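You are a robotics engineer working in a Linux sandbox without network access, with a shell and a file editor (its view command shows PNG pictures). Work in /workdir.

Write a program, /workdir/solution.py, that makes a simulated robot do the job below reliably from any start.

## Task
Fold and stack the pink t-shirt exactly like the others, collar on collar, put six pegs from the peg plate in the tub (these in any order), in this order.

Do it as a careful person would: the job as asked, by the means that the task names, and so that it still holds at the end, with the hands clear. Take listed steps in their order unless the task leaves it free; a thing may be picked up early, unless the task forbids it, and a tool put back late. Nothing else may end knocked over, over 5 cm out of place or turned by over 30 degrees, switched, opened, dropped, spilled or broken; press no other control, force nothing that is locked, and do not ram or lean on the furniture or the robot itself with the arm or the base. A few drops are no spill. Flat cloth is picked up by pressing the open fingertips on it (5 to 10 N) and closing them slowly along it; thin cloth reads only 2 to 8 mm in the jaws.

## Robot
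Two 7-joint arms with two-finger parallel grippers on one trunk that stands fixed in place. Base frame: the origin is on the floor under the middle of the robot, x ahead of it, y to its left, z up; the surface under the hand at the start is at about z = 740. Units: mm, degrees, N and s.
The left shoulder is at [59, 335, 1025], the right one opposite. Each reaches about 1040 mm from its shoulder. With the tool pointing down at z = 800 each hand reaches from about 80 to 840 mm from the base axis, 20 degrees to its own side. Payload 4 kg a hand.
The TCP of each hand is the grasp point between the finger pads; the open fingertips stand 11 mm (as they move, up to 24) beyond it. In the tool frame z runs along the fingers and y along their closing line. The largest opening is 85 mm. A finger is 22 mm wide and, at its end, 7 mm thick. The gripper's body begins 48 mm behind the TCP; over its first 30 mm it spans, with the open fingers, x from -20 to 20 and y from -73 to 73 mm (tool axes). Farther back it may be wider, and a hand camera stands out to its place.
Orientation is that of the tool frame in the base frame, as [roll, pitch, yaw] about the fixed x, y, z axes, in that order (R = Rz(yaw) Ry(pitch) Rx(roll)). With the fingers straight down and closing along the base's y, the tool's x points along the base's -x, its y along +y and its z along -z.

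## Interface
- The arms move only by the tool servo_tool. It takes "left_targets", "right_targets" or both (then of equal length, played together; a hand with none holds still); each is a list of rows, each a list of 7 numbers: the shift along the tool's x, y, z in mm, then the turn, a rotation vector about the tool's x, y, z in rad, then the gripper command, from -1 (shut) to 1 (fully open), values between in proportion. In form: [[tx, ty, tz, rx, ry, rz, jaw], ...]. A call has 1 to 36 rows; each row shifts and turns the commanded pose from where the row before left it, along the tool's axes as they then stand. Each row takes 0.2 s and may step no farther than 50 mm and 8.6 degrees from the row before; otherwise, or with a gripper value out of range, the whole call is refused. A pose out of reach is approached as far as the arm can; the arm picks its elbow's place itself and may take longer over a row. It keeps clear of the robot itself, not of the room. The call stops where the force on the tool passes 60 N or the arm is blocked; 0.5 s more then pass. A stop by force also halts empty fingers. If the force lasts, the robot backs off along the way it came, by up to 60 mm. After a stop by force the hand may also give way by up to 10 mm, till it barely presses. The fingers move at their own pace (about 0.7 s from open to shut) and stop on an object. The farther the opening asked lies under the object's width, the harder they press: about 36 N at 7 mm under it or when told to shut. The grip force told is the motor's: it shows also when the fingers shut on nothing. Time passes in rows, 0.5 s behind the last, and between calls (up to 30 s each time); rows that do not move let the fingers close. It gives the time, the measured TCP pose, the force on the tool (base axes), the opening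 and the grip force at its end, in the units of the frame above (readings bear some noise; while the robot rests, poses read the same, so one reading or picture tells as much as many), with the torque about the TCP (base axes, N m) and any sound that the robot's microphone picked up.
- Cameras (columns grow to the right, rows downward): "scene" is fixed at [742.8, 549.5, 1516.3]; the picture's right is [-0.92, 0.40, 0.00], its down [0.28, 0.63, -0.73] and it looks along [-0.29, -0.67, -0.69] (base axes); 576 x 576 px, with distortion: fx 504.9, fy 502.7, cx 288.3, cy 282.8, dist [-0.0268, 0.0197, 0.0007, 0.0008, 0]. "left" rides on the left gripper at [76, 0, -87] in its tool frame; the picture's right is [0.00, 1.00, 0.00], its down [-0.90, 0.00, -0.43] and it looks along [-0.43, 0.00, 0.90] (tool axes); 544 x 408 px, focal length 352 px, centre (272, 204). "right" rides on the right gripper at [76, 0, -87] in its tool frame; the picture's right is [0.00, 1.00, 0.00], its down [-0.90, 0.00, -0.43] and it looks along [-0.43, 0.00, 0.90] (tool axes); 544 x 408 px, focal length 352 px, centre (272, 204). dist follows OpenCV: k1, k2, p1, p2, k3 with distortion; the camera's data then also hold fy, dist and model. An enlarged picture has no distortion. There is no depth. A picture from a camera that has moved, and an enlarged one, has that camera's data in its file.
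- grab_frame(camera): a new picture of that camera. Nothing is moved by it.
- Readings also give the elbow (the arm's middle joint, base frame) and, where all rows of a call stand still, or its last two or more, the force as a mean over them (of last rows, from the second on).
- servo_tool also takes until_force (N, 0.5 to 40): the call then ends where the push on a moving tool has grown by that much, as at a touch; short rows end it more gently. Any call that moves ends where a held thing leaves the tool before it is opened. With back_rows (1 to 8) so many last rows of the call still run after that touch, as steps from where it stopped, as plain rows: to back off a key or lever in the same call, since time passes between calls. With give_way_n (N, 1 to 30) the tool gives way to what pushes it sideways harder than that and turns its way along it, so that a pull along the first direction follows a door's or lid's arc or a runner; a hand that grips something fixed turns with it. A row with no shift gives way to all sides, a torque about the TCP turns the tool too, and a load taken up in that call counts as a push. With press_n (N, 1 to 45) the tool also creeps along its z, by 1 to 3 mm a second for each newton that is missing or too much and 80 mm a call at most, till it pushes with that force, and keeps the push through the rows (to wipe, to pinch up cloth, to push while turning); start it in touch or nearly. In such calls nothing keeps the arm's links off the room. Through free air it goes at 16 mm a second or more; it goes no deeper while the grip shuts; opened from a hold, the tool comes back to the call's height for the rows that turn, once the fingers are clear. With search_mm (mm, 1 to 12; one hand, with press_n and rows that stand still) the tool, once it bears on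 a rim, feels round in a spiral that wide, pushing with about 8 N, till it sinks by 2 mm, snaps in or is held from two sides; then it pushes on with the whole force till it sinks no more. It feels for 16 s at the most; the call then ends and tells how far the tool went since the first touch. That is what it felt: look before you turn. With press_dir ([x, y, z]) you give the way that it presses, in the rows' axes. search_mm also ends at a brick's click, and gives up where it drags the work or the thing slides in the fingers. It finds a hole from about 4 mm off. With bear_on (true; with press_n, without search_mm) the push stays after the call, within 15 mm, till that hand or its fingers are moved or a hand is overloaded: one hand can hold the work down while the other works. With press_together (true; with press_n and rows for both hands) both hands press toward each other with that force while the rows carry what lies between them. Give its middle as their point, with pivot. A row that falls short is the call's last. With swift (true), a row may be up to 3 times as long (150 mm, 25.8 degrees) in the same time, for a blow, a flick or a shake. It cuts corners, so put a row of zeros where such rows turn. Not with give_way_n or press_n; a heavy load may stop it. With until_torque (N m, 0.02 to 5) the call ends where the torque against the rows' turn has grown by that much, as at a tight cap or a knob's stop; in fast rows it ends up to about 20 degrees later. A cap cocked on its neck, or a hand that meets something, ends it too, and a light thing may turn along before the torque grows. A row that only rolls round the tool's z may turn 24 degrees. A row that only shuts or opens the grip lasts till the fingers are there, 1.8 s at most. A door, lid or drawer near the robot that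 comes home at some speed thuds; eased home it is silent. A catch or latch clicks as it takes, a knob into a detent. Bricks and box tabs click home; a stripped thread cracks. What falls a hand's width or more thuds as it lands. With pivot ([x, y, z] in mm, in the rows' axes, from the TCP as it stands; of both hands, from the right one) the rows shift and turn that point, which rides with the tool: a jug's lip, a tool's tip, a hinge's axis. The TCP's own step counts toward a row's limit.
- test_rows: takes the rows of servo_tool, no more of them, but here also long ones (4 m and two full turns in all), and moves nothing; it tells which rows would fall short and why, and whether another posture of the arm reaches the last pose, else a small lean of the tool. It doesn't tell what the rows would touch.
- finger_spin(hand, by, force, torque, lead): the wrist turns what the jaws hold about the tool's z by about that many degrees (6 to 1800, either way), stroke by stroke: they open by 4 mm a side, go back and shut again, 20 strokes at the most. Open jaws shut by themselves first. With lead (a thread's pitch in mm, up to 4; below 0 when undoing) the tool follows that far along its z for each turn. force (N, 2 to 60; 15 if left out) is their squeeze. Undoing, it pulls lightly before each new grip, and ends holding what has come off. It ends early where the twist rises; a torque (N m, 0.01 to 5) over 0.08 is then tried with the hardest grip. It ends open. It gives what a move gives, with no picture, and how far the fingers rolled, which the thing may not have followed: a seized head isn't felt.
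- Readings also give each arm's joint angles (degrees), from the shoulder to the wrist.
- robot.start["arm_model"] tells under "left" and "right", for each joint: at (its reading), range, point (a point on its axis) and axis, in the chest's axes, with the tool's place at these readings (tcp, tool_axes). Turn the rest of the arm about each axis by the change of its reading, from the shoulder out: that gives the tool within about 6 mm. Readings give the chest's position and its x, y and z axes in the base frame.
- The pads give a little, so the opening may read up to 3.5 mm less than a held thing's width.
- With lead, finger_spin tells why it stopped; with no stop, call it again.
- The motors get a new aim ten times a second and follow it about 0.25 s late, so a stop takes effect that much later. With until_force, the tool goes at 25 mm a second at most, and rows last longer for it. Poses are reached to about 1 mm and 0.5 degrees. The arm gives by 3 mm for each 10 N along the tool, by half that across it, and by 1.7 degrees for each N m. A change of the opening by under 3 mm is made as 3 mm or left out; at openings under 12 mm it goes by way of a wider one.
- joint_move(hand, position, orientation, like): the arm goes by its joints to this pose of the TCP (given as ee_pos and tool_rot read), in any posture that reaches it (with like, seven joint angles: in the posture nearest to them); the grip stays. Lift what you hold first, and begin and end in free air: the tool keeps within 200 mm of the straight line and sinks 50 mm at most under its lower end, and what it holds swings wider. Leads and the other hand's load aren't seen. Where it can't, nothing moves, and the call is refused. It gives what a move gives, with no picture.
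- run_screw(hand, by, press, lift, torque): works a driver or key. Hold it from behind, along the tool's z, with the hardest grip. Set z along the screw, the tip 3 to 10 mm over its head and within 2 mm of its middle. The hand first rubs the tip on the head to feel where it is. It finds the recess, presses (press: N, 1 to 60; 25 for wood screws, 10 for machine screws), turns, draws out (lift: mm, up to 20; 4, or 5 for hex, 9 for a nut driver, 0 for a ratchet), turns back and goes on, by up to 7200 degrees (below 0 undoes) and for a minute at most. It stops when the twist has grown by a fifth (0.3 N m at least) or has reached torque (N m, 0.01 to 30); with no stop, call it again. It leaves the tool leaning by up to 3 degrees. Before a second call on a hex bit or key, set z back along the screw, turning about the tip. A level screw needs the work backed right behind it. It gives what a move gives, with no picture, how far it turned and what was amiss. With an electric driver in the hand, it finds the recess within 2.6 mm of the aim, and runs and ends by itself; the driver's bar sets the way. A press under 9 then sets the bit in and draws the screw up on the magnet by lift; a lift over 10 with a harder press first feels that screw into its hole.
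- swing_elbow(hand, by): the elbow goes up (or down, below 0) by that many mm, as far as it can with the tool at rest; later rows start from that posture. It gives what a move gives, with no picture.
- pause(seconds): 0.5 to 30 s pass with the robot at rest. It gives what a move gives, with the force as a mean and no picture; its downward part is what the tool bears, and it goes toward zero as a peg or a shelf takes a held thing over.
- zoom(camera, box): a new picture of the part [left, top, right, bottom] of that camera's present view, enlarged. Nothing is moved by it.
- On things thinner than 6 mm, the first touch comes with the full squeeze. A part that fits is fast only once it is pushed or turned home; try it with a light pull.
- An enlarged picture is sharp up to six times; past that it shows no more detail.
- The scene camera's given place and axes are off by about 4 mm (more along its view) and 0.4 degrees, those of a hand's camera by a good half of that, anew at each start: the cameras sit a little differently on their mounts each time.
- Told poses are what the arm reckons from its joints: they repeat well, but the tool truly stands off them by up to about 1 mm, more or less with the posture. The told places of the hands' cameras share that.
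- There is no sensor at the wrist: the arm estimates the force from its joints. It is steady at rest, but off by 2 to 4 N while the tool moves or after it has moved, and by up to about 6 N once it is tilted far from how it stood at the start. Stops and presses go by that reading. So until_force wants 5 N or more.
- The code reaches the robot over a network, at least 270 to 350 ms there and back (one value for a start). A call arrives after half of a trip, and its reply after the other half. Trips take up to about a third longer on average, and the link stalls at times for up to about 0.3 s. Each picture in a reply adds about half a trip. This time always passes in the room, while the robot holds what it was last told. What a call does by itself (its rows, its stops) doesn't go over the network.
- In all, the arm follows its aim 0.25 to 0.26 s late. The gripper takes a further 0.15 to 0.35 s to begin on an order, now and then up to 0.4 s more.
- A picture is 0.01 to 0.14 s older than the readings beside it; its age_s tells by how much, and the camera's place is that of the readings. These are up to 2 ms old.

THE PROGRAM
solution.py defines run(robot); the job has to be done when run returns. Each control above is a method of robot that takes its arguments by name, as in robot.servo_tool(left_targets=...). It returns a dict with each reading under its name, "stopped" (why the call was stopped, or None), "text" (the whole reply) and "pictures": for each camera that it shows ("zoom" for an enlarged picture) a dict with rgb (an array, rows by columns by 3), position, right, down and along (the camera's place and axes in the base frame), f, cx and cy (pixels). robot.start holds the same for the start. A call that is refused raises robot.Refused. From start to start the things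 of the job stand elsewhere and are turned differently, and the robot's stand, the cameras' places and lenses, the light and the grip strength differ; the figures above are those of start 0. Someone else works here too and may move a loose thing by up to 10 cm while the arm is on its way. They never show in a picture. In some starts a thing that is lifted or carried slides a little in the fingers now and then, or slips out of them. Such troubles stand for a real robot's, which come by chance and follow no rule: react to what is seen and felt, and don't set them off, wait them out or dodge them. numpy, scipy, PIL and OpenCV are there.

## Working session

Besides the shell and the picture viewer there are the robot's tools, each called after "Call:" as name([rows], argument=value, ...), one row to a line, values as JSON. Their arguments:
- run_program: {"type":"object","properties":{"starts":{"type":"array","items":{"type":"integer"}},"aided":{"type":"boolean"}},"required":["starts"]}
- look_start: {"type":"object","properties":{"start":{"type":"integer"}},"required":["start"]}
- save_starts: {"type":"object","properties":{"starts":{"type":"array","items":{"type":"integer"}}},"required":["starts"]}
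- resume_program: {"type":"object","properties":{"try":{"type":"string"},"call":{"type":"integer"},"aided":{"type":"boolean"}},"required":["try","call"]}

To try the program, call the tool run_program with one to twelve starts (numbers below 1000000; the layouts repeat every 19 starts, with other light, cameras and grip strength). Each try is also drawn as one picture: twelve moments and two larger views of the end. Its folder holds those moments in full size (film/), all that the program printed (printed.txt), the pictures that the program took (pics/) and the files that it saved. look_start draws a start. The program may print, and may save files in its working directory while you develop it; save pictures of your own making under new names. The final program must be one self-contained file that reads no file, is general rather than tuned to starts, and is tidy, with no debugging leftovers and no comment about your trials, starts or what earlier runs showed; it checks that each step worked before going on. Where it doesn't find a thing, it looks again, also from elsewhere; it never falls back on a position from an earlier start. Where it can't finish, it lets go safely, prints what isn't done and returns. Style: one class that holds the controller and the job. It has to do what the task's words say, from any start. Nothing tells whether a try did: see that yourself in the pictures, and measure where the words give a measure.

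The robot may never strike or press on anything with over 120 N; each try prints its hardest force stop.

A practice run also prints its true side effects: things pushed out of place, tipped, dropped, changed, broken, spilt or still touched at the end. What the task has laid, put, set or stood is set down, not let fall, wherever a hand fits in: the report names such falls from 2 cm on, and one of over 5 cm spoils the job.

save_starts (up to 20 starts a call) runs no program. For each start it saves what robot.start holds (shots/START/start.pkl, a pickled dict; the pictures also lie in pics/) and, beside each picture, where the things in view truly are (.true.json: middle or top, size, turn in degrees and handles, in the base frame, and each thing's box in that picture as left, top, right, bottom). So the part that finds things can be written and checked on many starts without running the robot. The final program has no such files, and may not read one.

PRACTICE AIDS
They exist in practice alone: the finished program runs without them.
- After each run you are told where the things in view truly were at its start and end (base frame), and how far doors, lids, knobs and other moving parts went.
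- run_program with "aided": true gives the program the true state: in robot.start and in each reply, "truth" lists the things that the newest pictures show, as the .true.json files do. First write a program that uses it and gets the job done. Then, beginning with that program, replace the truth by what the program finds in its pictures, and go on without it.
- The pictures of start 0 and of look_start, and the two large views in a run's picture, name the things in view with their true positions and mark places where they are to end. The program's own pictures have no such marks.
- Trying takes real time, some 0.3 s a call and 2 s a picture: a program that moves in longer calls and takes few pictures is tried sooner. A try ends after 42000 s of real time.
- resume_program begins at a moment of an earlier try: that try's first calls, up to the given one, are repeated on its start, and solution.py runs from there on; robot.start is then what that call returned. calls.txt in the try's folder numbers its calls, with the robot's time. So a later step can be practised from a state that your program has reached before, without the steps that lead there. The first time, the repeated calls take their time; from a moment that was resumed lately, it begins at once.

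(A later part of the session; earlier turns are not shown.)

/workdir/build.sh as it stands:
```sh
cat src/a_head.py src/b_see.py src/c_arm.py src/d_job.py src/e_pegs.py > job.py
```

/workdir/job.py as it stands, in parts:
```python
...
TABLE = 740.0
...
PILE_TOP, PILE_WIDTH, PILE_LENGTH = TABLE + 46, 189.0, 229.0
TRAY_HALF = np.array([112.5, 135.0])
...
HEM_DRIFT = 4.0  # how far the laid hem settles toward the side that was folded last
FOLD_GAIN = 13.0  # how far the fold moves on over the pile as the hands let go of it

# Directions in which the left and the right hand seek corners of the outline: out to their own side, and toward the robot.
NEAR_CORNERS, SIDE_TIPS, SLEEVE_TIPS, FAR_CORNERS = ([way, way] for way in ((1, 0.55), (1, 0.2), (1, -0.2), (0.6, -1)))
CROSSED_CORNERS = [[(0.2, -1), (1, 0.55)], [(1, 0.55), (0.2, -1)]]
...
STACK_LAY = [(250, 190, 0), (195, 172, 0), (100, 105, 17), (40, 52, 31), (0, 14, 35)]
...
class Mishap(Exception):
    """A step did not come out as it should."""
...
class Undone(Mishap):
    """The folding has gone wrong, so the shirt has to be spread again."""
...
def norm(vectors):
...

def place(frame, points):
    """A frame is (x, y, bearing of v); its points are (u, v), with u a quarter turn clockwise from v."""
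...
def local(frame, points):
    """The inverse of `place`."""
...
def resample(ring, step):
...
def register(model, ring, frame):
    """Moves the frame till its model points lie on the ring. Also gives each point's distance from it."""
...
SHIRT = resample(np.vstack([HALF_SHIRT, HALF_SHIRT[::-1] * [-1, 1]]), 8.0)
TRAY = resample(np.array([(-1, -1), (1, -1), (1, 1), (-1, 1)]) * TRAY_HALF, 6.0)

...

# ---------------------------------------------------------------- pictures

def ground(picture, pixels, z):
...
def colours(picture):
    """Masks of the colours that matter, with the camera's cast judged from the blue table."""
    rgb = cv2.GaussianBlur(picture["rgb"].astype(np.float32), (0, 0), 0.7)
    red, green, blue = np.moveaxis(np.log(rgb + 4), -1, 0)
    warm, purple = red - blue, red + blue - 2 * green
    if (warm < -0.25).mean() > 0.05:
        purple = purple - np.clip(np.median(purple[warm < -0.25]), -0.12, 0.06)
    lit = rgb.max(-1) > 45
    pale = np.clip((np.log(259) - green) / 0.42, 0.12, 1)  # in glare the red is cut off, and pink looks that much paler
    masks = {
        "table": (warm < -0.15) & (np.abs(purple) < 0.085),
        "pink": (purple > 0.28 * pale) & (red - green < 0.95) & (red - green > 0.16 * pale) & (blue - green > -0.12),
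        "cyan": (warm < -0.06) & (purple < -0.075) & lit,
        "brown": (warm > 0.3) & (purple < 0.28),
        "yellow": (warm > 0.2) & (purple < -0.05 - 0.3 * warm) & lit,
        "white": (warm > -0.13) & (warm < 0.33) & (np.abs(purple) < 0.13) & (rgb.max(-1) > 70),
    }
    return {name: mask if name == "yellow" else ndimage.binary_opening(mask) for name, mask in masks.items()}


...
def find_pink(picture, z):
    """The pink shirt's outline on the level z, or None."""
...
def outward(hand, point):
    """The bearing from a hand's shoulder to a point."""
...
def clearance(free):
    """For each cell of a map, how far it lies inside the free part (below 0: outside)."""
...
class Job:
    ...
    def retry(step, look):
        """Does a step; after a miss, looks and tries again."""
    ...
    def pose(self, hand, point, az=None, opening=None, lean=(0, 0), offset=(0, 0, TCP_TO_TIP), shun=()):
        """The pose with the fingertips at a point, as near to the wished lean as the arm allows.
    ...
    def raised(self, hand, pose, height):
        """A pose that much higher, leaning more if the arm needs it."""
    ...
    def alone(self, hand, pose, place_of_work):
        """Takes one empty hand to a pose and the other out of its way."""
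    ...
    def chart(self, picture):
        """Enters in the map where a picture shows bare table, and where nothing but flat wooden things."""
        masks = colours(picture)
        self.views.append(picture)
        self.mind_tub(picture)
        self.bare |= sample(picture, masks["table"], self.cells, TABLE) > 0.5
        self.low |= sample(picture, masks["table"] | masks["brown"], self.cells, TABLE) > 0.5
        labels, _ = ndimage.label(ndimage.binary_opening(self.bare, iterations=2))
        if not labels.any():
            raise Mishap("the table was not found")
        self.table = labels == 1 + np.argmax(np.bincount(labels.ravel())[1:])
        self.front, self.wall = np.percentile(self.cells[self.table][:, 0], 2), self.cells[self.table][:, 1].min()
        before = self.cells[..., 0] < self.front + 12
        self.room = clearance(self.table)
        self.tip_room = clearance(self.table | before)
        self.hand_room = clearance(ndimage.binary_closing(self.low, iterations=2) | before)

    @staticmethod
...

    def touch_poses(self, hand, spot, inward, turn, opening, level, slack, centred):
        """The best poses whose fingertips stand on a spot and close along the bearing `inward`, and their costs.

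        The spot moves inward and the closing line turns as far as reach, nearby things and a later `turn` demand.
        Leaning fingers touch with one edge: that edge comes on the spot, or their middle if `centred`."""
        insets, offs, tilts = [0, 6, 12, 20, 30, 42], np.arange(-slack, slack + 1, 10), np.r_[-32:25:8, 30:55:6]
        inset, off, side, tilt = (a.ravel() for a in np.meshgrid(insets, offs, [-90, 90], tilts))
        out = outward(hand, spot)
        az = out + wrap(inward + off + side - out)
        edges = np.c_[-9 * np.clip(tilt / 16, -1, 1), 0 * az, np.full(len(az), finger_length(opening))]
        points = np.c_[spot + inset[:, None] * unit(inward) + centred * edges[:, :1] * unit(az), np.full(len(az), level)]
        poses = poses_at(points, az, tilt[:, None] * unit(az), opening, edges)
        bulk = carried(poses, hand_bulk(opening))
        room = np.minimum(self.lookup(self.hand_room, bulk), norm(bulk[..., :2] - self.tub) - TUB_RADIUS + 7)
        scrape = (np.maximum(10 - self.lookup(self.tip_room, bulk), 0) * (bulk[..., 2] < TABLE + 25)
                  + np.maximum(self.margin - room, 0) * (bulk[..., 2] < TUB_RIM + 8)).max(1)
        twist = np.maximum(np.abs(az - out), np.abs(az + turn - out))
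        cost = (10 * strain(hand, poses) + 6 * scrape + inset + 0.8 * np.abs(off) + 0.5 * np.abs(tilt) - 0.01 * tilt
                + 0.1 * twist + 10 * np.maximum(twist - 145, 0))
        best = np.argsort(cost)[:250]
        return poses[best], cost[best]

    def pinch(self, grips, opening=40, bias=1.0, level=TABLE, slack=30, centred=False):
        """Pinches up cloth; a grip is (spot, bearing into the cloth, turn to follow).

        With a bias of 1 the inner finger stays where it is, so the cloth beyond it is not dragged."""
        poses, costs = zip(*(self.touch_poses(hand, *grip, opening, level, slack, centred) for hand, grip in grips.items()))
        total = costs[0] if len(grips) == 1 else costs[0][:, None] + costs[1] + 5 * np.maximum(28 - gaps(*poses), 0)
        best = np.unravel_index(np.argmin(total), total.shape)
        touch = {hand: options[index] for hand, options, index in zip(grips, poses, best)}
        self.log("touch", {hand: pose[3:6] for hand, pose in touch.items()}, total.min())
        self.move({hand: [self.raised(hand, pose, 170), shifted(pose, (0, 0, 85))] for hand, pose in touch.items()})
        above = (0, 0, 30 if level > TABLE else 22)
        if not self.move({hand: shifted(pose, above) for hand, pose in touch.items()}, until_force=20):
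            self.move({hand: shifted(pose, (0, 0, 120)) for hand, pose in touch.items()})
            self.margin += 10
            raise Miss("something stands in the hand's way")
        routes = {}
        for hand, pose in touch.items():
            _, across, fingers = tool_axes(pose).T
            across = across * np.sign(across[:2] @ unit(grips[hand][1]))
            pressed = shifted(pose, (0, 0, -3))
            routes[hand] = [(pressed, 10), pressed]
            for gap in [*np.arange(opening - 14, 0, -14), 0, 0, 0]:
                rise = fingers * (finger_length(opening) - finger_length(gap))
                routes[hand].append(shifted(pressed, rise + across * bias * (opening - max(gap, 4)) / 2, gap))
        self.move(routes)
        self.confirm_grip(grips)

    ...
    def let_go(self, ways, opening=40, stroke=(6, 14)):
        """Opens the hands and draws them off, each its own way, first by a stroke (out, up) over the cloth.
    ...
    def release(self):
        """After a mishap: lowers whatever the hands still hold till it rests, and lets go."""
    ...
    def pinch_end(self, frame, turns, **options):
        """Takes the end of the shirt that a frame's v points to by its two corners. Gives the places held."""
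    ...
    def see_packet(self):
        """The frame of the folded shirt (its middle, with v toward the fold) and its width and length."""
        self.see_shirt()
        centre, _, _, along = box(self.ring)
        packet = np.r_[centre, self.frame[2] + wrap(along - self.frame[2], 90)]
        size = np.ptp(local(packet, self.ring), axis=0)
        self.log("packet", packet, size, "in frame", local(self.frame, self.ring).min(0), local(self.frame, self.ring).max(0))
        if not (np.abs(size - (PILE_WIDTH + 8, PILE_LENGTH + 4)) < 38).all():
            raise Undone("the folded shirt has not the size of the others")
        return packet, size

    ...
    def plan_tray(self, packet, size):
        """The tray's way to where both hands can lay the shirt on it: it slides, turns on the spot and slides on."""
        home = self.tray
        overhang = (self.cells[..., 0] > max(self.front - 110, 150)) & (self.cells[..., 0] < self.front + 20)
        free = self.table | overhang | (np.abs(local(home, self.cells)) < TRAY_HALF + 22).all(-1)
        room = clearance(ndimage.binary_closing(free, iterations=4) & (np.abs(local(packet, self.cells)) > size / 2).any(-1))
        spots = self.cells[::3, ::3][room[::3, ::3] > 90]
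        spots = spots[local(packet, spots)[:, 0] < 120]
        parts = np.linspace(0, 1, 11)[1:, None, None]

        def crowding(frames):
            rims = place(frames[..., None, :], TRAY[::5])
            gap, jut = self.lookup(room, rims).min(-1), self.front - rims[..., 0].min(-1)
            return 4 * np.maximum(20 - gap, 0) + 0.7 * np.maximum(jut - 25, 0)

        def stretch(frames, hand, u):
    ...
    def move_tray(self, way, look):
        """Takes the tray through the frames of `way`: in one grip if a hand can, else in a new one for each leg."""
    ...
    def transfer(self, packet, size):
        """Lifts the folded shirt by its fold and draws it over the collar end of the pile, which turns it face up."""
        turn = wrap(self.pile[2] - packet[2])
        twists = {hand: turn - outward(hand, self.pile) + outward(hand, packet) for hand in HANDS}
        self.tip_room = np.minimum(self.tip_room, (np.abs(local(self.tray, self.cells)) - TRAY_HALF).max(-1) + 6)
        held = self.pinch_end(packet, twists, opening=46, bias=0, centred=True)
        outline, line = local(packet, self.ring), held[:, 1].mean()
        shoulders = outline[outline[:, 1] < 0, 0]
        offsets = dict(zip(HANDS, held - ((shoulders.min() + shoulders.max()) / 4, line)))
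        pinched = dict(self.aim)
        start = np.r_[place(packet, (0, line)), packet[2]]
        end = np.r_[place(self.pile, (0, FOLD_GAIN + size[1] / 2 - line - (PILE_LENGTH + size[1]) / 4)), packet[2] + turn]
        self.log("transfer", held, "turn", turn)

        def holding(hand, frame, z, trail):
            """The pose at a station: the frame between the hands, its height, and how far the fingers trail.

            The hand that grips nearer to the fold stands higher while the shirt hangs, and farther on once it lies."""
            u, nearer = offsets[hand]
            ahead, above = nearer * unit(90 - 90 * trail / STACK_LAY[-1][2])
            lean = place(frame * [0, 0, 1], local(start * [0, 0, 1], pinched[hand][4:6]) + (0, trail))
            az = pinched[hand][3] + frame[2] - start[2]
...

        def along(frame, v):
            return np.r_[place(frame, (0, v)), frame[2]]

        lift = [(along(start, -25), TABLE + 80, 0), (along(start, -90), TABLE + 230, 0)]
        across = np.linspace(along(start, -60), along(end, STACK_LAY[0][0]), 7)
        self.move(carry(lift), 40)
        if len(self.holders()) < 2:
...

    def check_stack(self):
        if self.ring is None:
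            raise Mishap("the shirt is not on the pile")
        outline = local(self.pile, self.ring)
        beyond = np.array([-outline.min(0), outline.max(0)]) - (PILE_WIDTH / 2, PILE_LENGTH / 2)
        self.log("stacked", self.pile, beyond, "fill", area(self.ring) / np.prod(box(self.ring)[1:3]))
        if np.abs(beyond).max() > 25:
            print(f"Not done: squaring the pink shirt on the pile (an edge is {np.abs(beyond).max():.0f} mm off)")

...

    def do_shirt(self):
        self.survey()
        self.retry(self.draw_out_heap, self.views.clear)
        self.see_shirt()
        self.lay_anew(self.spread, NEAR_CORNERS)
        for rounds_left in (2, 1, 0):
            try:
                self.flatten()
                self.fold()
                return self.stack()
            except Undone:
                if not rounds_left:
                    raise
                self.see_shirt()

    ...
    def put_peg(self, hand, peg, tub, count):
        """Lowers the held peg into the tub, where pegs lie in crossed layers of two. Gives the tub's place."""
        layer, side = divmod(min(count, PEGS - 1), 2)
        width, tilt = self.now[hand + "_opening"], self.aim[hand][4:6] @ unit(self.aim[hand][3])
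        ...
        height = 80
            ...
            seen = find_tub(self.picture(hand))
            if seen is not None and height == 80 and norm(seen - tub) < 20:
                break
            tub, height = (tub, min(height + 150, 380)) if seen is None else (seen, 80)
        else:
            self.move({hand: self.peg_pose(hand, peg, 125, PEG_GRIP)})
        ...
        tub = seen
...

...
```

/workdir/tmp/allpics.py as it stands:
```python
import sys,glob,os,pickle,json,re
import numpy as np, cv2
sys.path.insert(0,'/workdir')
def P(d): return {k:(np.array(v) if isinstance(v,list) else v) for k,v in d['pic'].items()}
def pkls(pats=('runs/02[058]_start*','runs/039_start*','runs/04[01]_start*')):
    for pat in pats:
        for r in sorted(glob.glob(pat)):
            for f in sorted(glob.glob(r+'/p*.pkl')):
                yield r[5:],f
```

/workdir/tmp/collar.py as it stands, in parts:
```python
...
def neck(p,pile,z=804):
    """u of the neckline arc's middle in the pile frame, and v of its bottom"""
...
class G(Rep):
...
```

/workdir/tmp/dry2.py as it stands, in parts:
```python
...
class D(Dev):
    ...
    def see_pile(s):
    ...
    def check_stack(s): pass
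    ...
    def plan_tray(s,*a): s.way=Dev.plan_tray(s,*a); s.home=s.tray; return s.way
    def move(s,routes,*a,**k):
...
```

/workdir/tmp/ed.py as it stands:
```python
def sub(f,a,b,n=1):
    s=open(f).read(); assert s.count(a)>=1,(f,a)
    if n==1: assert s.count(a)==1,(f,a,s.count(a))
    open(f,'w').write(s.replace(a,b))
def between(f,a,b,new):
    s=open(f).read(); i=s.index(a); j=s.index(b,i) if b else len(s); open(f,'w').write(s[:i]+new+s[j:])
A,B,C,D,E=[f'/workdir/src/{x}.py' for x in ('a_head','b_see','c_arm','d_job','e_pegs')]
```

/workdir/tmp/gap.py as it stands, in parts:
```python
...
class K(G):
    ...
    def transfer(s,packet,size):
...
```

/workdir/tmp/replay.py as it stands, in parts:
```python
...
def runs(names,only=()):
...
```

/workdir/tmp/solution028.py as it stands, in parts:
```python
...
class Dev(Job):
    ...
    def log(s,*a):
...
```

```bash
cd /workdir && cat > tmp/stacks.py <<'EOF'
# all see_stack sightings (picture, pile frame) of the recorded runs
import sys; sys.path.insert(0,'/workdir'); sys.path.insert(0,'/workdir/tmp')
from collar import *
Pp=lambda d:{k:(np.array(v) if isinstance(v,list) else v) for k,v in d['pic'].items()}
class K(G):
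    def see_stack(s):
        G.see_stack(s); s.S=getattr(s,'S',[])+[(s.lastpic,s.pile.copy(),s.tray.copy())]
out={}
for run in ('025','028','038','041','047'):
    for st,r in runs(run):
        if os.path.exists(r+'/log.txt'):
            D=[pickle.load(open(f,'rb')) for f in sorted(glob.glob(r+'/p*.pkl'))]
            S=[(Pp(d),D[i+1]['pile'],None) for i,d in enumerate(D[:-1]) if 'see_stack' in d['stage']]
            k=[i for i,d in enumerate(D[:-1]) if 'see_stack' in d['stage']]
            if run=='041' and k:
                t=max(i for i,d in enumerate(D) if 'see_packet' in d['stage']); S=[x for i,x in zip(k,S) if i>t]
        else:
            j=K(r); j.old=run<'040'
            try: j.do_shirt()
            except (Stop,Mishap): pass
            S=getattr(j,'S',[])
        if S: out[run+'_'+st]=S
pickle.dump(out,open('tmp/stacks.pkl','wb'))
EOF
timeout 570 python3 tmp/stacks.py; cat > tmp/gates2.py <<'EOF'
import sys; sys.path.insert(0,'/workdir'); sys.path.insert(0,'/workdir/tmp')
from collar import *
S=pickle.load(open('tmp/stacks.pkl','rb')); R={r['name']:r for r in pickle.load(open('tmp/reg.pkl','rb'))}
COLLAR=SHIRT[(np.abs(SHIRT[:,0])<72)&(SHIRT[:,1]<40)]
def meas(p,pile):
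    ring=find_pink(p,PILE_TOP+18)
    if ring is None: return 'none'
    o=local(pile,ring); b=np.array([-o.min(0),o.max(0)])-(PILE_WIDTH/2,PILE_LENGTH/2)
    hull=resample(cv2.convexHull(o.astype(np.float32))[:,0].astype(float),1.)
    dent=cKDTree(hull).query(o[o[:,1]<70])[0].max()
    top=o[o[:,1]>o[:,1].max()-16,0]
    fr,mis=register(COLLAR,ring,np.r_[place(pile,(0,o[:,1].max())),pile[2]+180])
    return 'max %2.0f dent %2.0f horns %3.0f reg %3.0f(%.1f) nk %3.0f'%(np.abs(b).max(),dent,(top.max()+top.min())/2,local(pile,place(fr,(0,10)))[0],mis.mean(),neck(p,pile)[0])
for n,s in S.items(): print(n.ljust(11),len(s),meas(*s[0][:2]),'|',meas(*s[-1][:2]))
EOF
python3 tmp/gates2.py
```

```text
025_266     2 max 229 dent 12 horns -209 reg -278(5.3) nk -50 | max 18 dent  6 horns   5 reg  13(2.5) nk  13
025_268     2 max 115 dent 11 horns -89 reg -142(5.4) nk -50 | max 14 dent  4 horns  -4 reg   5(2.0) nk  -1
025_272     5 max 29 dent  7 horns   7 reg   8(1.9) nk -41 | max 48 dent  4 horns   9 reg  16(3.3) nk -48
025_276     2 max 26 dent 11 horns  -7 reg   9(3.7) nk  37 | max 12 dent  9 horns   8 reg  -1(2.0) nk  -6
025_277     4 max 216 dent  4 horns 221 reg 303(3.5) nk   8 | max 16 dent  4 horns  10 reg   2(2.3) nk   3
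025_281     2 max 159 dent 14 horns -123 reg -61(3.4) nk -40 | max 19 dent  8 horns  -2 reg   3(3.8) nk -20
025_289     2 max 44 dent 14 horns  44 reg   6(3.2) nk -44 | max 19 dent  4 horns  -3 reg  -5(3.9) nk -17
025_291     4 max 174 dent  6 horns 192 reg 181(4.1) nk  39 | max 19 dent  7 horns  29 reg -28(1.9) nk -32
025_293     2 max 91 dent  9 horns -58 reg -111(2.8) nk  -4 | max 12 dent  3 horns   3 reg -10(2.8) nk -37
025_296     4 max 264 dent  5 horns 263 reg 347(3.3) nk -41 | max 14 dent  5 horns   8 reg  -4(2.2) nk  -2
025_297     2 max 124 dent  8 horns -96 reg -11(3.9) nk -27 | max 13 dent  7 horns  -6 reg -17(1.7) nk -22
025_302     2 max 235 dent 11 horns -231 reg -254(4.4) nk -47 | max 12 dent 13 horns -29 reg  21(1.6) nk  22
028_307     2 max 165 dent  8 horns -156 reg -160(3.1) nk  42 | max 15 dent  8 horns   5 reg   4(1.5) nk   2
028_309     2 max 57 dent 10 horns -32 reg   9(3.0) nk  42 | max  6 dent  8 horns   1 reg   5(1.7) nk   2
028_310     4 max 158 dent 11 horns 156 reg 157(2.5) nk  44 | max 11 dent 10 horns  10 reg   6(2.6) nk   6
028_311     2 max 53 dent 10 horns   4 reg -41(3.4) nk -25 | max  9 dent  5 horns  -0 reg   9(2.3) nk   6
028_313     2 max 153 dent  8 horns -178 reg -136(2.7) nk -39 | max 14 dent  8 horns   7 reg   7(1.3) nk   9
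028_315     4 max 220 dent  4 horns 213 reg 314(3.8) nk -47 | max 16 dent  3 horns   1 reg  -9(2.0) nk -11
028_316     2 max 116 dent 10 horns -80 reg -33(3.6) nk -45 | max 12 dent  8 horns   4 reg   2(1.6) nk  -4
028_321     2 max 185 dent 11 horns -195 reg -275(3.4) nk -39 | max  9 dent  8 horns -13 reg  -5(2.5) nk  -4
028_322     2 max 106 dent 11 horns -118 reg -69(2.5) nk -24 | max 18 dent  7 horns  -4 reg  -1(2.8) nk -11
028_329     4 max 182 dent 12 horns 177 reg 171(3.8) nk  43 | max  7 dent 10 horns  -3 reg   1(2.3) nk  -3
028_334     4 max 289 dent  7 horns 284 reg 294(4.4) nk -20 | max 10 dent  8 horns   3 reg  -1(2.3) nk   3
038_1717    2 max 14 dent  5 horns  -3 reg -11(1.8) nk -18 | max 11 dent  5 horns  -5 reg -12(2.3) nk -18
038_4768    2 max 11 dent  7 horns   5 reg   3(1.7) nk   2 | max 12 dent  6 horns   3 reg   1(1.7) nk   1
038_14774   4 max  7 dent  6 horns  -1 reg   2(2.2) nk   1 | max  8 dent  7 horns   1 reg   0(2.1) nk   1
038_19016   2 max 20 dent  3 horns   6 reg  -4(2.7) nk  -6 | max 14 dent  3 horns  10 reg  -2(3.2) nk  -6
038_58904   2 max 13 dent  6 horns -10 reg  -1(1.8) nk  -7 | max 10 dent  4 horns -11 reg  -2(1.6) nk  -7
038_97851   2 max 13 dent 10 horns  -3 reg   4(1.6) nk  -2 | max 11 dent  8 horns  -5 reg  -0(1.2) nk  -5
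038_228022  2 max 18 dent  4 horns  -6 reg  -4(2.3) nk   2 | max 17 dent  4 horns  -6 reg  -1(2.6) nk   1
038_380225  2 max 10 dent  3 horns  10 reg   5(1.8) nk   2 | max 11 dent  4 horns  10 reg   2(2.0) nk   1
038_503513  2 max  6 dent 12 horns   8 reg  12(2.0) nk  10 | max  5 dent 12 horns   5 reg   9(2.2) nk   9
038_633337  2 max  8 dent  7 horns   9 reg   8(1.8) nk   7 | max  7 dent  6 horns   8 reg   5(1.8) nk   4
041_406     1 max 62 dent  9 horns -21 reg -63(3.5) nk  32 | max 62 dent  9 horns -21 reg -63(3.5) nk  32
041_407     1 max 160 dent  9 horns -121 reg -221(3.3) nk -18 | max 160 dent  9 horns -121 reg -221(3.3) nk -18
041_408     1 max 154 dent 10 horns -151 reg -134(2.8) nk -50 | max 154 dent 10 horns -151 reg -134(2.8) nk -50
041_411     1 max 128 dent 11 horns -84 reg -132(3.6) nk -50 | max 128 dent 11 horns -84 reg -132(3.6) nk -50
041_412     1 max 174 dent  8 horns -177 reg -179(4.7) nk  -9 | max 174 dent  8 horns -177 reg -179(4.7) nk  -9
041_414     2 max 104 dent 11 horns  46 reg -19(4.0) nk  38 | max 117 dent 12 horns -92 reg -135(3.2) nk  -6
047_401     2 max 22 dent  8 horns -15 reg -11(2.2) nk -13 | max 21 dent  7 horns -15 reg  -9(2.3) nk -14
047_406     2 max 16 dent  5 horns   0 reg   3(1.2) nk   1 | max 16 dent  6 horns   0 reg   2(1.3) nk  -0
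047_429     4 max 15 dent  9 horns -18 reg -31(1.7) nk -28 | max 16 dent 10 horns -17 reg -31(1.7) nk -27
047_1000    2 max 16 dent 15 horns  -0 reg   7(2.0) nk   2 | max 14 dent 12 horns   1 reg   5(2.2) nk   2
047_1009    2 max 18 dent  3 horns   6 reg  20(1.9) nk  18 | max 15 dent  2 horns   7 reg  20(2.0) nk  17
047_1015    2 max 11 dent  6 horns -12 reg -24(1.4) nk -28 | max 11 dent  5 horns -12 reg -25(1.6) nk -27
047_1018    7 max 42 dent 11 horns   0 reg   7(2.2) nk  17 | max 58 dent 24 horns  27 reg  -8(2.7) nk -35
047_1026    5 max 10 dent  6 horns -15 reg -23(1.3) nk -27 | max 17 dent  5 horns -18 reg -23(1.6) nk -25
047_1041    2 max 10 dent  5 horns  -2 reg   8(2.2) nk   5 | max  9 dent  7 horns  -4 reg   3(2.2) nk   3
047_1051    4 max 16 dent 18 horns -25 reg -37(2.1) nk -37 | max 16 dent 16 horns  -4 reg -36(2.6) nk -36
047_1054    2 max 16 dent  5 horns -10 reg -24(1.7) nk -27 | max 16 dent  4 horns -10 reg -24(2.0) nk -27
047_1071    2 max 10 dent  4 horns   2 reg   0(1.3) nk  -2 | max  8 dent  5 horns   1 reg  -0(1.7) nk  -2
```

```bash
cd /workdir && cp -r src tmp/src_v5 && cat > tmp/e48.py <<'EOF'
import sys; sys.path.insert(0,'/workdir/tmp')
from ed import *
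# --- front edge
sub(C,'''        self.table = labels == 1 + np.argmax(np.bincount(labels.ravel())[1:])
        self.front, self.wall = np.percentile(self.cells[self.table][:, 0], 2), self.cells[self.table][:, 1].min()
        before = self.cells[..., 0] < self.front + 12
''','''        self.table = labels == 1 + np.argmax(np.bincount(labels.ravel())[1:])
        widths = self.table.sum(1)
        edge = np.argmax(widths > 0.3 * widths.max())
        self.table[:edge] = False  # bluish patches of the floor may hang on to the table's front edge
        self.front, self.wall = self.cells[edge, 0, 0], self.cells[self.table][:, 1].min()
        before = self.cells[..., 0] < self.front + 22
''')
# --- tray plan
sub(D,'''        overhang = (self.cells[..., 0] > max(self.front - 110, 150)) & (self.cells[..., 0] < self.front + 20)
        free = self.table | overhang | (np.abs(local(home, self.cells)) < TRAY_HALF + 22).all(-1)
        room = clearance(ndimage.binary_closing(free, iterations=4) & (np.abs(local(packet, self.cells)) > size / 2).any(-1))
''','''        overhang = (self.cells[..., 0] > max(self.front - 130, 140)) & (self.cells[..., 0] < self.front + 30)
        free = self.table | overhang | (np.abs(local(home, self.cells)) < TRAY_HALF + 22).all(-1)
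        taken = (np.abs(local(packet, self.cells) - (0, 5)) < size / 2 + (0, 5)).all(-1)  # the fingers need room at the fold
        room = clearance(ndimage.binary_closing(free, iterations=4) & ~taken)
''')
sub(D,'''            return 4 * np.maximum(20 - gap, 0) + 0.7 * np.maximum(jut - 25, 0)
''','''            return 4 * np.maximum(20 - gap, 0) + 0.7 * np.maximum(jut - 15, 0) + 5 * np.maximum(self.front + 55 - frames[..., 0], 0)
''')
# --- pinch depth
sub(D,"def touch_poses(self, hand, spot, inward, turn, opening, level, slack, centred):","def touch_poses(self, hand, spot, inward, turn, opening, level, slack, deepest, centred):")
sub(D,'''        insets, offs, tilts = [0, 6, 12, 20, 30, 42], np.arange(-slack, slack + 1, 10), np.r_[-32:25:8, 30:55:6]
''','''        insets = [inset for inset in (0, 6, 12, 20, 30, 42) if inset <= deepest]
        offs, tilts = np.arange(-slack, slack + 1, 10), np.r_[-32:25:8, 30:55:6]
''')
sub(D,"level=TABLE, slack=30, centred=False):","level=TABLE, slack=30, deepest=42, centred=False):")
sub(D,"        poses, costs = zip(*(self.touch_poses(hand, *grip, opening, level, slack, centred) for hand, grip in grips.items()))",
      "        poses, costs = zip(*(self.touch_poses(hand, *grip, opening, level, slack, deepest, centred) for hand, grip in grips.items()))")
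sub(D,'''        held = self.pinch_end(packet, twists, opening=46, bias=0, centred=True)
''','''        held = self.pinch_end(packet, twists, opening=46, bias=0, deepest=6, centred=True)  # farther in, the lower layer is missed
''')
# --- feed-forward of the collar's offset
sub(A,'''TRAY = resample(''','''COLLAR = SHIRT[(np.abs(SHIRT[:, 0]) < 72) & (SHIRT[:, 1] < 40)]
TRAY = resample(''')
sub(A,'''# ---------------------------------------------------------------- pictures
''','''def fit_collar(ring, frame):
    """The middle of the collar on an outline, sought near the origin of a shirt's frame."""
    return place(register(COLLAR, ring, frame)[0], (0, 10))


def tab(outline):
    """How far anything sticks out from the two sides of a folded shirt's outline (u, v)."""
    levels = np.arange(outline[:, 1].min() + 25, outline[:, 1].max() - 35, 4)
    sides = np.array([[(side * outline[np.abs(outline[:, 1] - v) < 3, 0]).max() for v in levels] for side in (1, -1)])
    sides = np.pad(sides, ((0, 0), (14, 14)), mode="edge")
    return (sides - ndimage.grey_opening(sides, (1, 23))).max()


# ---------------------------------------------------------------- pictures
''')
sub(D,'''        self.log("transfer", held, "turn", turn)
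''','''        # The hanging collar comes down to one side if it is off the middle or the fold is askew, so the lay starts to the other.
        stray = 0.7 * local(packet, fit_collar(self.ring, self.frame))[0] - (held[0, 1] - held[1, 1]) - COLLAR_DRIFT
        aside = -np.clip(stray, -16, 16)
        self.log("transfer", held, "turn", turn, "stray", stray)
''')
sub(D,'''        def along(frame, v):
            return np.r_[place(frame, (0, v)), frame[2]]

        lift = [(along(start, -25), TABLE + 80, 0), (along(start, -90), TABLE + 230, 0)]
        across = np.linspace(along(start, -60), along(end, STACK_LAY[0][0]), 7)
''','''        def along(frame, v):
            return np.r_[place(frame, (aside * np.clip(v / 150, 0, 1), v)), frame[2]]

        lift = [(along(start, -25), TABLE + 80, 0), (along(start, -90), TABLE + 230, 0)]
        across = np.linspace(along(start, -60), along(end, STACK_LAY[0][0]), 7)
''')
sub(A,'''FOLD_GAIN = 13.0''','''COLLAR_DRIFT = 3.0  # how far to that side the collar comes down on the pile
FOLD_GAIN = 13.0''')
# --- gates
sub(D,"        if not (np.abs(size - (PILE_WIDTH + 8, PILE_LENGTH + 4)) < 38).all():","        if not (np.abs(size - (PILE_WIDTH, PILE_LENGTH) + 2) < 28).all():")
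between(D,'    def check_stack(self):','    def do_shirt(self):','''    def lay_on_pile(self):
        """Lays the folded shirt on the pile, and looks how it lies then, even if the step broke off."""
        try:
            self.retry(lambda: self.transfer(*self.see_packet()), self.see_pile)
            self.see_stack()
            self.retry(self.draw_onto_pile, self.see_stack)
        except Mishap:
            self.release()
            self.see_stack()

    def flaw(self):
        """By how much the shirt on the pile misses the worst of the limits for its edges, its collar and loose parts."""
        if self.ring is None:
            return np.inf
        outline = local(self.pile, self.ring)
        edges = np.abs(np.array([-outline.min(0), outline.max(0)]) - (PILE_WIDTH / 2, PILE_LENGTH / 2)).max()
        if edges > 2 * EDGE_LIMIT:
            return edges - EDGE_LIMIT
        collar = local(self.pile, fit_collar(self.ring, np.r_[place(self.pile, (0, outline[:, 1].max())), self.pile[2] + 180]))[0]
        self.log("stacked", self.pile, np.array([-outline.min(0), outline.max(0)]) - (PILE_WIDTH / 2, PILE_LENGTH / 2), "collar", collar, "tab", tab(outline))
        return max(max(edges, abs(collar)) - EDGE_LIMIT, tab(outline) - TAB_LIMIT)

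    def take_off_pile(self):
        """If the shirt lies on the pile, lifts it off and lays it back where it was folded."""
        spots = place(self.pile, list(product(range(-60, 61, 20), range(-80, 81, 20))))
        depths = [-1 if self.ring is None else cv2.pointPolygonTest(self.ring.astype(np.float32), tuple(spot), True) for spot in spots]
        if max(depths) < 10:
            return
        hand, spot = self.folder, spots[np.argmax(depths)]
        self.alone(hand, self.pose(hand, np.r_[spot, PILE_TOP + 200], 0), spot)
        self.pinch({hand: (spot, outward(hand, spot) + 90, 0)}, opening=46, bias=0, level=PILE_TOP)
        self.move({hand: [self.raised(hand, self.aim[hand], 290), self.pose(hand, self.spot(0, 150, 340))]}, 40)
        self.move({hand: [self.pose(hand, self.spot(0, v, height)) for v, height in ((150, 200), (40, 46))]})
        self.let_go({hand: np.zeros(2)}, opening=70)

    def stack(self, may_undo):
        """The pile stands out of one hand's reach and faces away, so its tray is fetched and put back afterwards."""
        self.see_pile()
        home, tip_room, way = self.tray, self.tip_room, self.plan_tray(*self.see_packet())
        try:
            self.move_tray(way, self.see_pile)
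            self.lay_on_pile()
            if may_undo and self.flaw() > 2:
                self.retry(self.take_off_pile, self.see_stack)
                raise Undone("the shirt does not lie neatly on the pile")
        except Mishap:
            self.release()
            self.see_stack()
            raise
        finally:
            self.tip_room = tip_room
            self.move_tray([way[1], way[0], home] if abs(self.tray[2] - home[2]) > 30 else [home], self.see_stack)
        if self.flaw() > 10:
            raise Mishap("the shirt does not lie neatly on the pile")

''')
sub(D,"return self.stack()","return self.stack(may_undo=rounds_left > 0)")
sub(A,'''
# Directions in which''','''EDGE_LIMIT, TAB_LIMIT = 25.0, 15.0  # how far a neat shirt may be off the pile's edges, and anything stick out of it

# Directions in which''')
# --- tub
sub(E,'''            if seen is not None and height == 80 and norm(seen - tub) < 20:
                break
            tub, height = (tub, min(height + 150, 380)) if seen is None else (seen, 80)
''','''            if seen is not None and norm(seen - tub) < 20:
                break
            tub, height = (tub, min(height + 150, 380)) if seen is None else (seen, height)
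''')
sub(B,'"white": (warm > -0.13) & (warm < 0.33)','"white": (warm > -0.13) & (warm < 0.45)')
EOF
python3 tmp/e48.py && sh build.sh && python3 -c "import job" && cat tmp/dry2.py tmp/tubscore.py
```

```text
Traceback (most recent call last):
  File "/workdir/tmp/e48.py", line 41, in <module>
    sub(A,'''# ---------------------------------------------------------------- pictures
    ~~~^^^^^^^^^^^^^^^^^^^^^^^^^^^^^^^^^^^^^^^^^^^^^^^^^^^^^^^^^^^^^^^^^^^^^^^^^^^^^^^^^
  File "/workdir/tmp/ed.py", line 2, in sub
    s=open(f).read(); assert s.count(a)>=1,(f,a)
                             ^^^^^^^^^^^^^
AssertionError: ('/workdir/src/a_head.py', '# ---------------------------------------------------------------- pictures\n')
```

```bash
cd /workdir && cp tmp/src_v5/*.py src/ && head -5 src/b_see.py && tail -8 src/a_head.py && python3 - <<'EOF'
s=open('/workdir/tmp/e48.py').read()
s=s.replace("sub(A,'''# ---------------------------------------------------------------- pictures","sub(B,'''# ---------------------------------------------------------------- pictures")
i=s.index('    def flaw(self):'); j=s.index('    def take_off_pile')
s=s[:i]+'''    def lies_neatly(self, slack):
        """Whether the shirt's edges and collar are on those of the pile, with nothing sticking out."""
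        if self.ring is None:
            return False
        outline = local(self.pile, self.ring)
        beyond = np.array([-outline.min(0), outline.max(0)]) - (PILE_WIDTH / 2, PILE_LENGTH / 2)
        self.log("stacked", self.pile, beyond)
        if np.abs(beyond).max() > EDGE_LIMIT + slack:
            return False
        collar = fit_collar(self.ring, np.r_[place(self.pile, (0, outline[:, 1].max())), self.pile[2] + 180])
        self.log("collar", local(self.pile, collar)[0], "tab", tab(outline))
        return abs(local(self.pile, collar)[0]) < EDGE_LIMIT + slack and tab(outline) < TAB_LIMIT + slack

'''+s[j:]
s=s.replace('''            if may_undo and self.flaw() > 2:
''','''            neat = self.lies_neatly(2)
            if may_undo and not neat:
''').replace("        if self.flaw() > 10:","        if not (neat and self.lies_neatly(10)):")
s=s.replace("self.spot(0, 150, 340)","self.spot(0, 170, 340)").replace("((150, 200), (40, 46))","((170, 200), (90, 46))")
open('/workdir/tmp/e48.py','w').write(s)
EOF
python3 tmp/e48.py && sh build.sh && python3 -c "import job" && cat tmp/dry2.py tmp/tubscore.py
```

```text
# ---------------------------------------------------------------- pictures

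def ground(picture, pixels, z):
    """Where the rays through these pixels (column, row) meet the level z."""
    flat = (np.asarray(pixels, float) + 0.5 - [picture["cx"], picture["cy"]]) / picture["f"]
def fit_shirt(ring):
    """The frame of a flat shirt with this outline, and the misfit of each point of its model."""
    tree = cKDTree(ring)
    frames = [np.r_[middle(ring) - middle(SHIRT)[1] * unit(turn), turn] for turn in range(0, 360, 10)]
    frames.sort(key=lambda frame: np.minimum(tree.query(place(frame, SHIRT))[0], 40).mean())
    return min((register(SHIRT, ring, frame) for frame in frames[:2]), key=lambda fit: np.minimum(fit[1], 40).mean())


import sys,os; sys.path.insert(0,'/workdir')
from fake import *; from devjob import *; import devjob
SPH=np.array([(0,0,10,15),(0,0,-30,28),(0,0,-80,40),(0,0,-140,45),(0,0,-220,48),(0,0,-310,55),(80,0,-90,28)],float)
def body(h,p):
    ax=tool_axes(p); pts=[np.r_[p[:3]+ax@s[:3],s[3]] for s in SPH]; w=p[:3]-310*ax[:,2]; a=w-SHOULDER[h]; d=np.clip(norm(a),110,734); l=a/norm(a); up=np.array([0,0,1])-l[2]*l; up/=norm(up)
    t=(d*d+421**2-314**2)/(2*d); e=SHOULDER[h]+t*l+np.sqrt(max(421**2-t*t,0))*up
    pts+=[np.r_[w+(e-w)*k,50] for k in(.33,.66,1)]+[np.r_[e+(SHOULDER[h]-e)*k,55] for k in(.25,.5,.75,1)]; return np.array(pts)
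class D(Dev):
    syn=None; worst={}
    def see_shirt(s): s.ring=resample(place(s.frame,s.syn),1.)
    def see_pile(s):
        if s.syn is None: Dev.see_pile(s)
    def see_stack(s): pass
    def check_stack(s): pass
    def peek(s,*a): pass
    def straighten(s,*a): pass
    def plan_tray(s,*a): s.way=Dev.plan_tray(s,*a); s.home=s.tray; return s.way
    def move(s,routes,*a,**k):
        routes={h:r if isinstance(r,list) else [r] for h,r in routes.items()}; st='.'.join(x[:6] for x in stage()[:1]+stage()[1:][-1:]); last=dict(s.aim)
        if s.syn is not None:
          for i in range(max(map(len,routes.values()))):
            nxt=dict(last)
            for h,r in routes.items(): g=r[min(i,len(r)-1)]; nxt[h]=g[0] if isinstance(g,tuple) else g
            for t in(.25,.5,.75,1):
                P={h:last[h]+(nxt[h]-last[h])*t for h in HANDS}; A,B=(body(h,P[h]) for h in HANDS)
                gap=(norm(A[:,None,:3]-B[None,:,:3])-A[:,None,3]-B[None,:,3]).min(); w=s.worst.setdefault(st,[999,0,0,0])
                w[0]=min(w[0],gap); w[1]=max(w[1],*(strain(h,P[h]) for h in HANDS)); w[2]=max(w[2],*(abs(P[h][3]-outward(h,P[h])) for h in HANDS)); w[3]=max(w[3],*(norm(P[h][4:6]) for h in routes))
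            last=nxt
        return Dev.move(s,routes,*a,**k)
ims=[]
for st in map(int,sys.argv[1:] or range(19)):
    os.makedirs(f'/tmp/fake_start{st}',exist_ok=True); os.chdir(f'/tmp/fake_start{st}'); os.system('rm -f *'); f=Fake(st); d=D(f); d.worst={}
    so=sys.stdout; sys.stdout=open('/dev/null','w')
    d.survey(); d.frame=d.plan+[-6,-4,-1]
    d.syn=SHIRT; d.see_shirt(); d.track=lambda *a:None
    home=lambda:d.alone(d.folder,d.pose(d.folder,d.spot(0,190),0,85,(25,0),np.array([76,0,-87])+680*np.array([-0.35,0,0.937])),d.spot(0,190))
    home()
    for side in(1,-1):
        for fn in(lambda:d.fold_hem_corner(side,86),lambda:d.fold_sleeve(side,86,240)):
            try: fn()
            except Miss: pass
            home()
    d.syn=[(-88,5),(88,5),(80,437),(-80,437)]; d.see_shirt()
    d.fold_in_half(); d.syn=[(-97,5),(97,5),(97,232),(-97,232)]; d.stack(); sys.stdout=so
    L=open('log.txt').read().split('\n')
    print(st,d.folder[0],d.plan,*[l[7:].split('grip')[-1].replace('0.00','0') for l in L if l.startswith(('> tray [','> laid'))],[l[-6:] for l in L if l.startswith("> half")],'|',*(f'{k[-14:]}:g{v[0]:.0f},s{v[1]:.0f},t{v[2]:.0f},l{v[3]:.0f}' for k,v in d.worst.items() if v[0]<15 or v[1]>8 or v[2]>142 or v[3]>80))
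    im=np.dstack([d.table*200]*3).astype(np.uint8); px=lambda p:np.rint((np.asarray(p)[...,:2]-MAP_ORIGIN)/MAP_CELL).astype(np.int32)[...,::-1].copy()
    for fr,c in zip([d.home,*d.way],[(0,150,0),(255,150,0),(255,150,0),(0,0,255)]): cv2.polylines(im,[px(place(fr,TRAY))],True,c,1); cv2.circle(im,tuple(map(int,px(place(fr,(0,135))))),3,c,-1)
    cv2.polylines(im,[px(d.ring)],True,(255,0,255),1)
    for h in HANDS: cv2.circle(im,tuple(map(int,px(SHOULDER[h]))),5,(0,255,255),-1)
    y0=int((-1100+f.off[1]+1500)/4); im=im[:230,y0:y0+300][::-1,::-1].copy(); cv2.putText(im,str(st),(2,12),0,.5,(0,255,0),1); ims.append(im)
while len(ims)%5: ims.append(0*ims[0])
cv2.imwrite('/workdir/tmp/v.png',np.vstack([np.hstack(ims[i:i+5]) for i in range(0,len(ims),5)]))
import sys; sys.path.insert(0,'/workdir/tmp')
from allpics import *
from job import *
from vis import loadpic
from itertools import groupby
radii = 2 * np.hypot(*np.mgrid[-36:37, -36:37]) - TUB_RADIUS
inner, outer = (radii > -7) & (radii < 0), (radii > 1) & (radii < 8); KER=(inner / inner.sum() - outer / outer.sum()).astype(np.float32)
def scores(p):
    rgb = cv2.GaussianBlur(p["rgb"].astype(np.float32), (0, 0), 0.7)
    red, green, blue = np.moveaxis(np.log(rgb + 4), -1, 0); warm, purple = red - blue, red + blue - 2 * green
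    if (warm < -0.25).mean() > 0.05: purple = purple - np.clip(np.median(purple[warm < -0.25]), -0.12, 0.06)
    steps = np.arange(-600, 601, 2.0); grid = np.stack(np.meshgrid(steps, steps, indexing="ij"), -1) + np.asarray(p["position"][:2]); o=[]
    for hi,lo in ((.33,70),(.45,70),(.55,70),(.55,55)):
        m=ndimage.binary_opening((warm > -0.13) & (warm < hi) & (np.abs(purple) < 0.13) & (rgb.max(-1) > lo))
        o.append(cv2.filter2D(sample(p,m,grid,TUB_RIM),-1,KER))
    return grid,o
def pics(r):
    if glob.glob(r+'/p*.pkl'): return [(os.path.basename(f)[:3],P(pickle.load(open(f,'rb')))) for f in sorted(glob.glob(r+'/p*.pkl')) if 'dev' not in f]
    return [(os.path.basename(f)[:3],P({'pic':loadpic(f[:-5])})) for f in sorted(glob.glob(r+'/pics/*.json')) if '/000_' not in f and 'true' not in f]
out=[]
for r in [r for a in sys.argv[1:] for r in sorted(glob.glob(a))]:
    Q=pics(r); Q=Q[:4]+Q[-15:]; S=[(n,p,*scores(p)) for n,p in Q]
    g=[(o[0].max(),grid.reshape(-1,2)[o[0].argmax()]) for n,p,grid,o in S]; tub=np.median([x for s,x in g if s>.6],0)
    for n,p,grid,o in S:
        d=norm(grid-tub); near=norm(p['position'][:2]-tub)<130 and p['position'][2]<1050
        out.append((r[5:],n,near,[s[d<22].max(initial=0) for s in o],[s[d>80].max() for s in o],[norm(grid.reshape(-1,2)[s.argmax()]-grid.reshape(-1,2)[o[0].argmax()]) for s in o]))
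pickle.dump(out,open('tmp/tubscore_%s.pkl'%os.environ['TAG'],'wb'))
```

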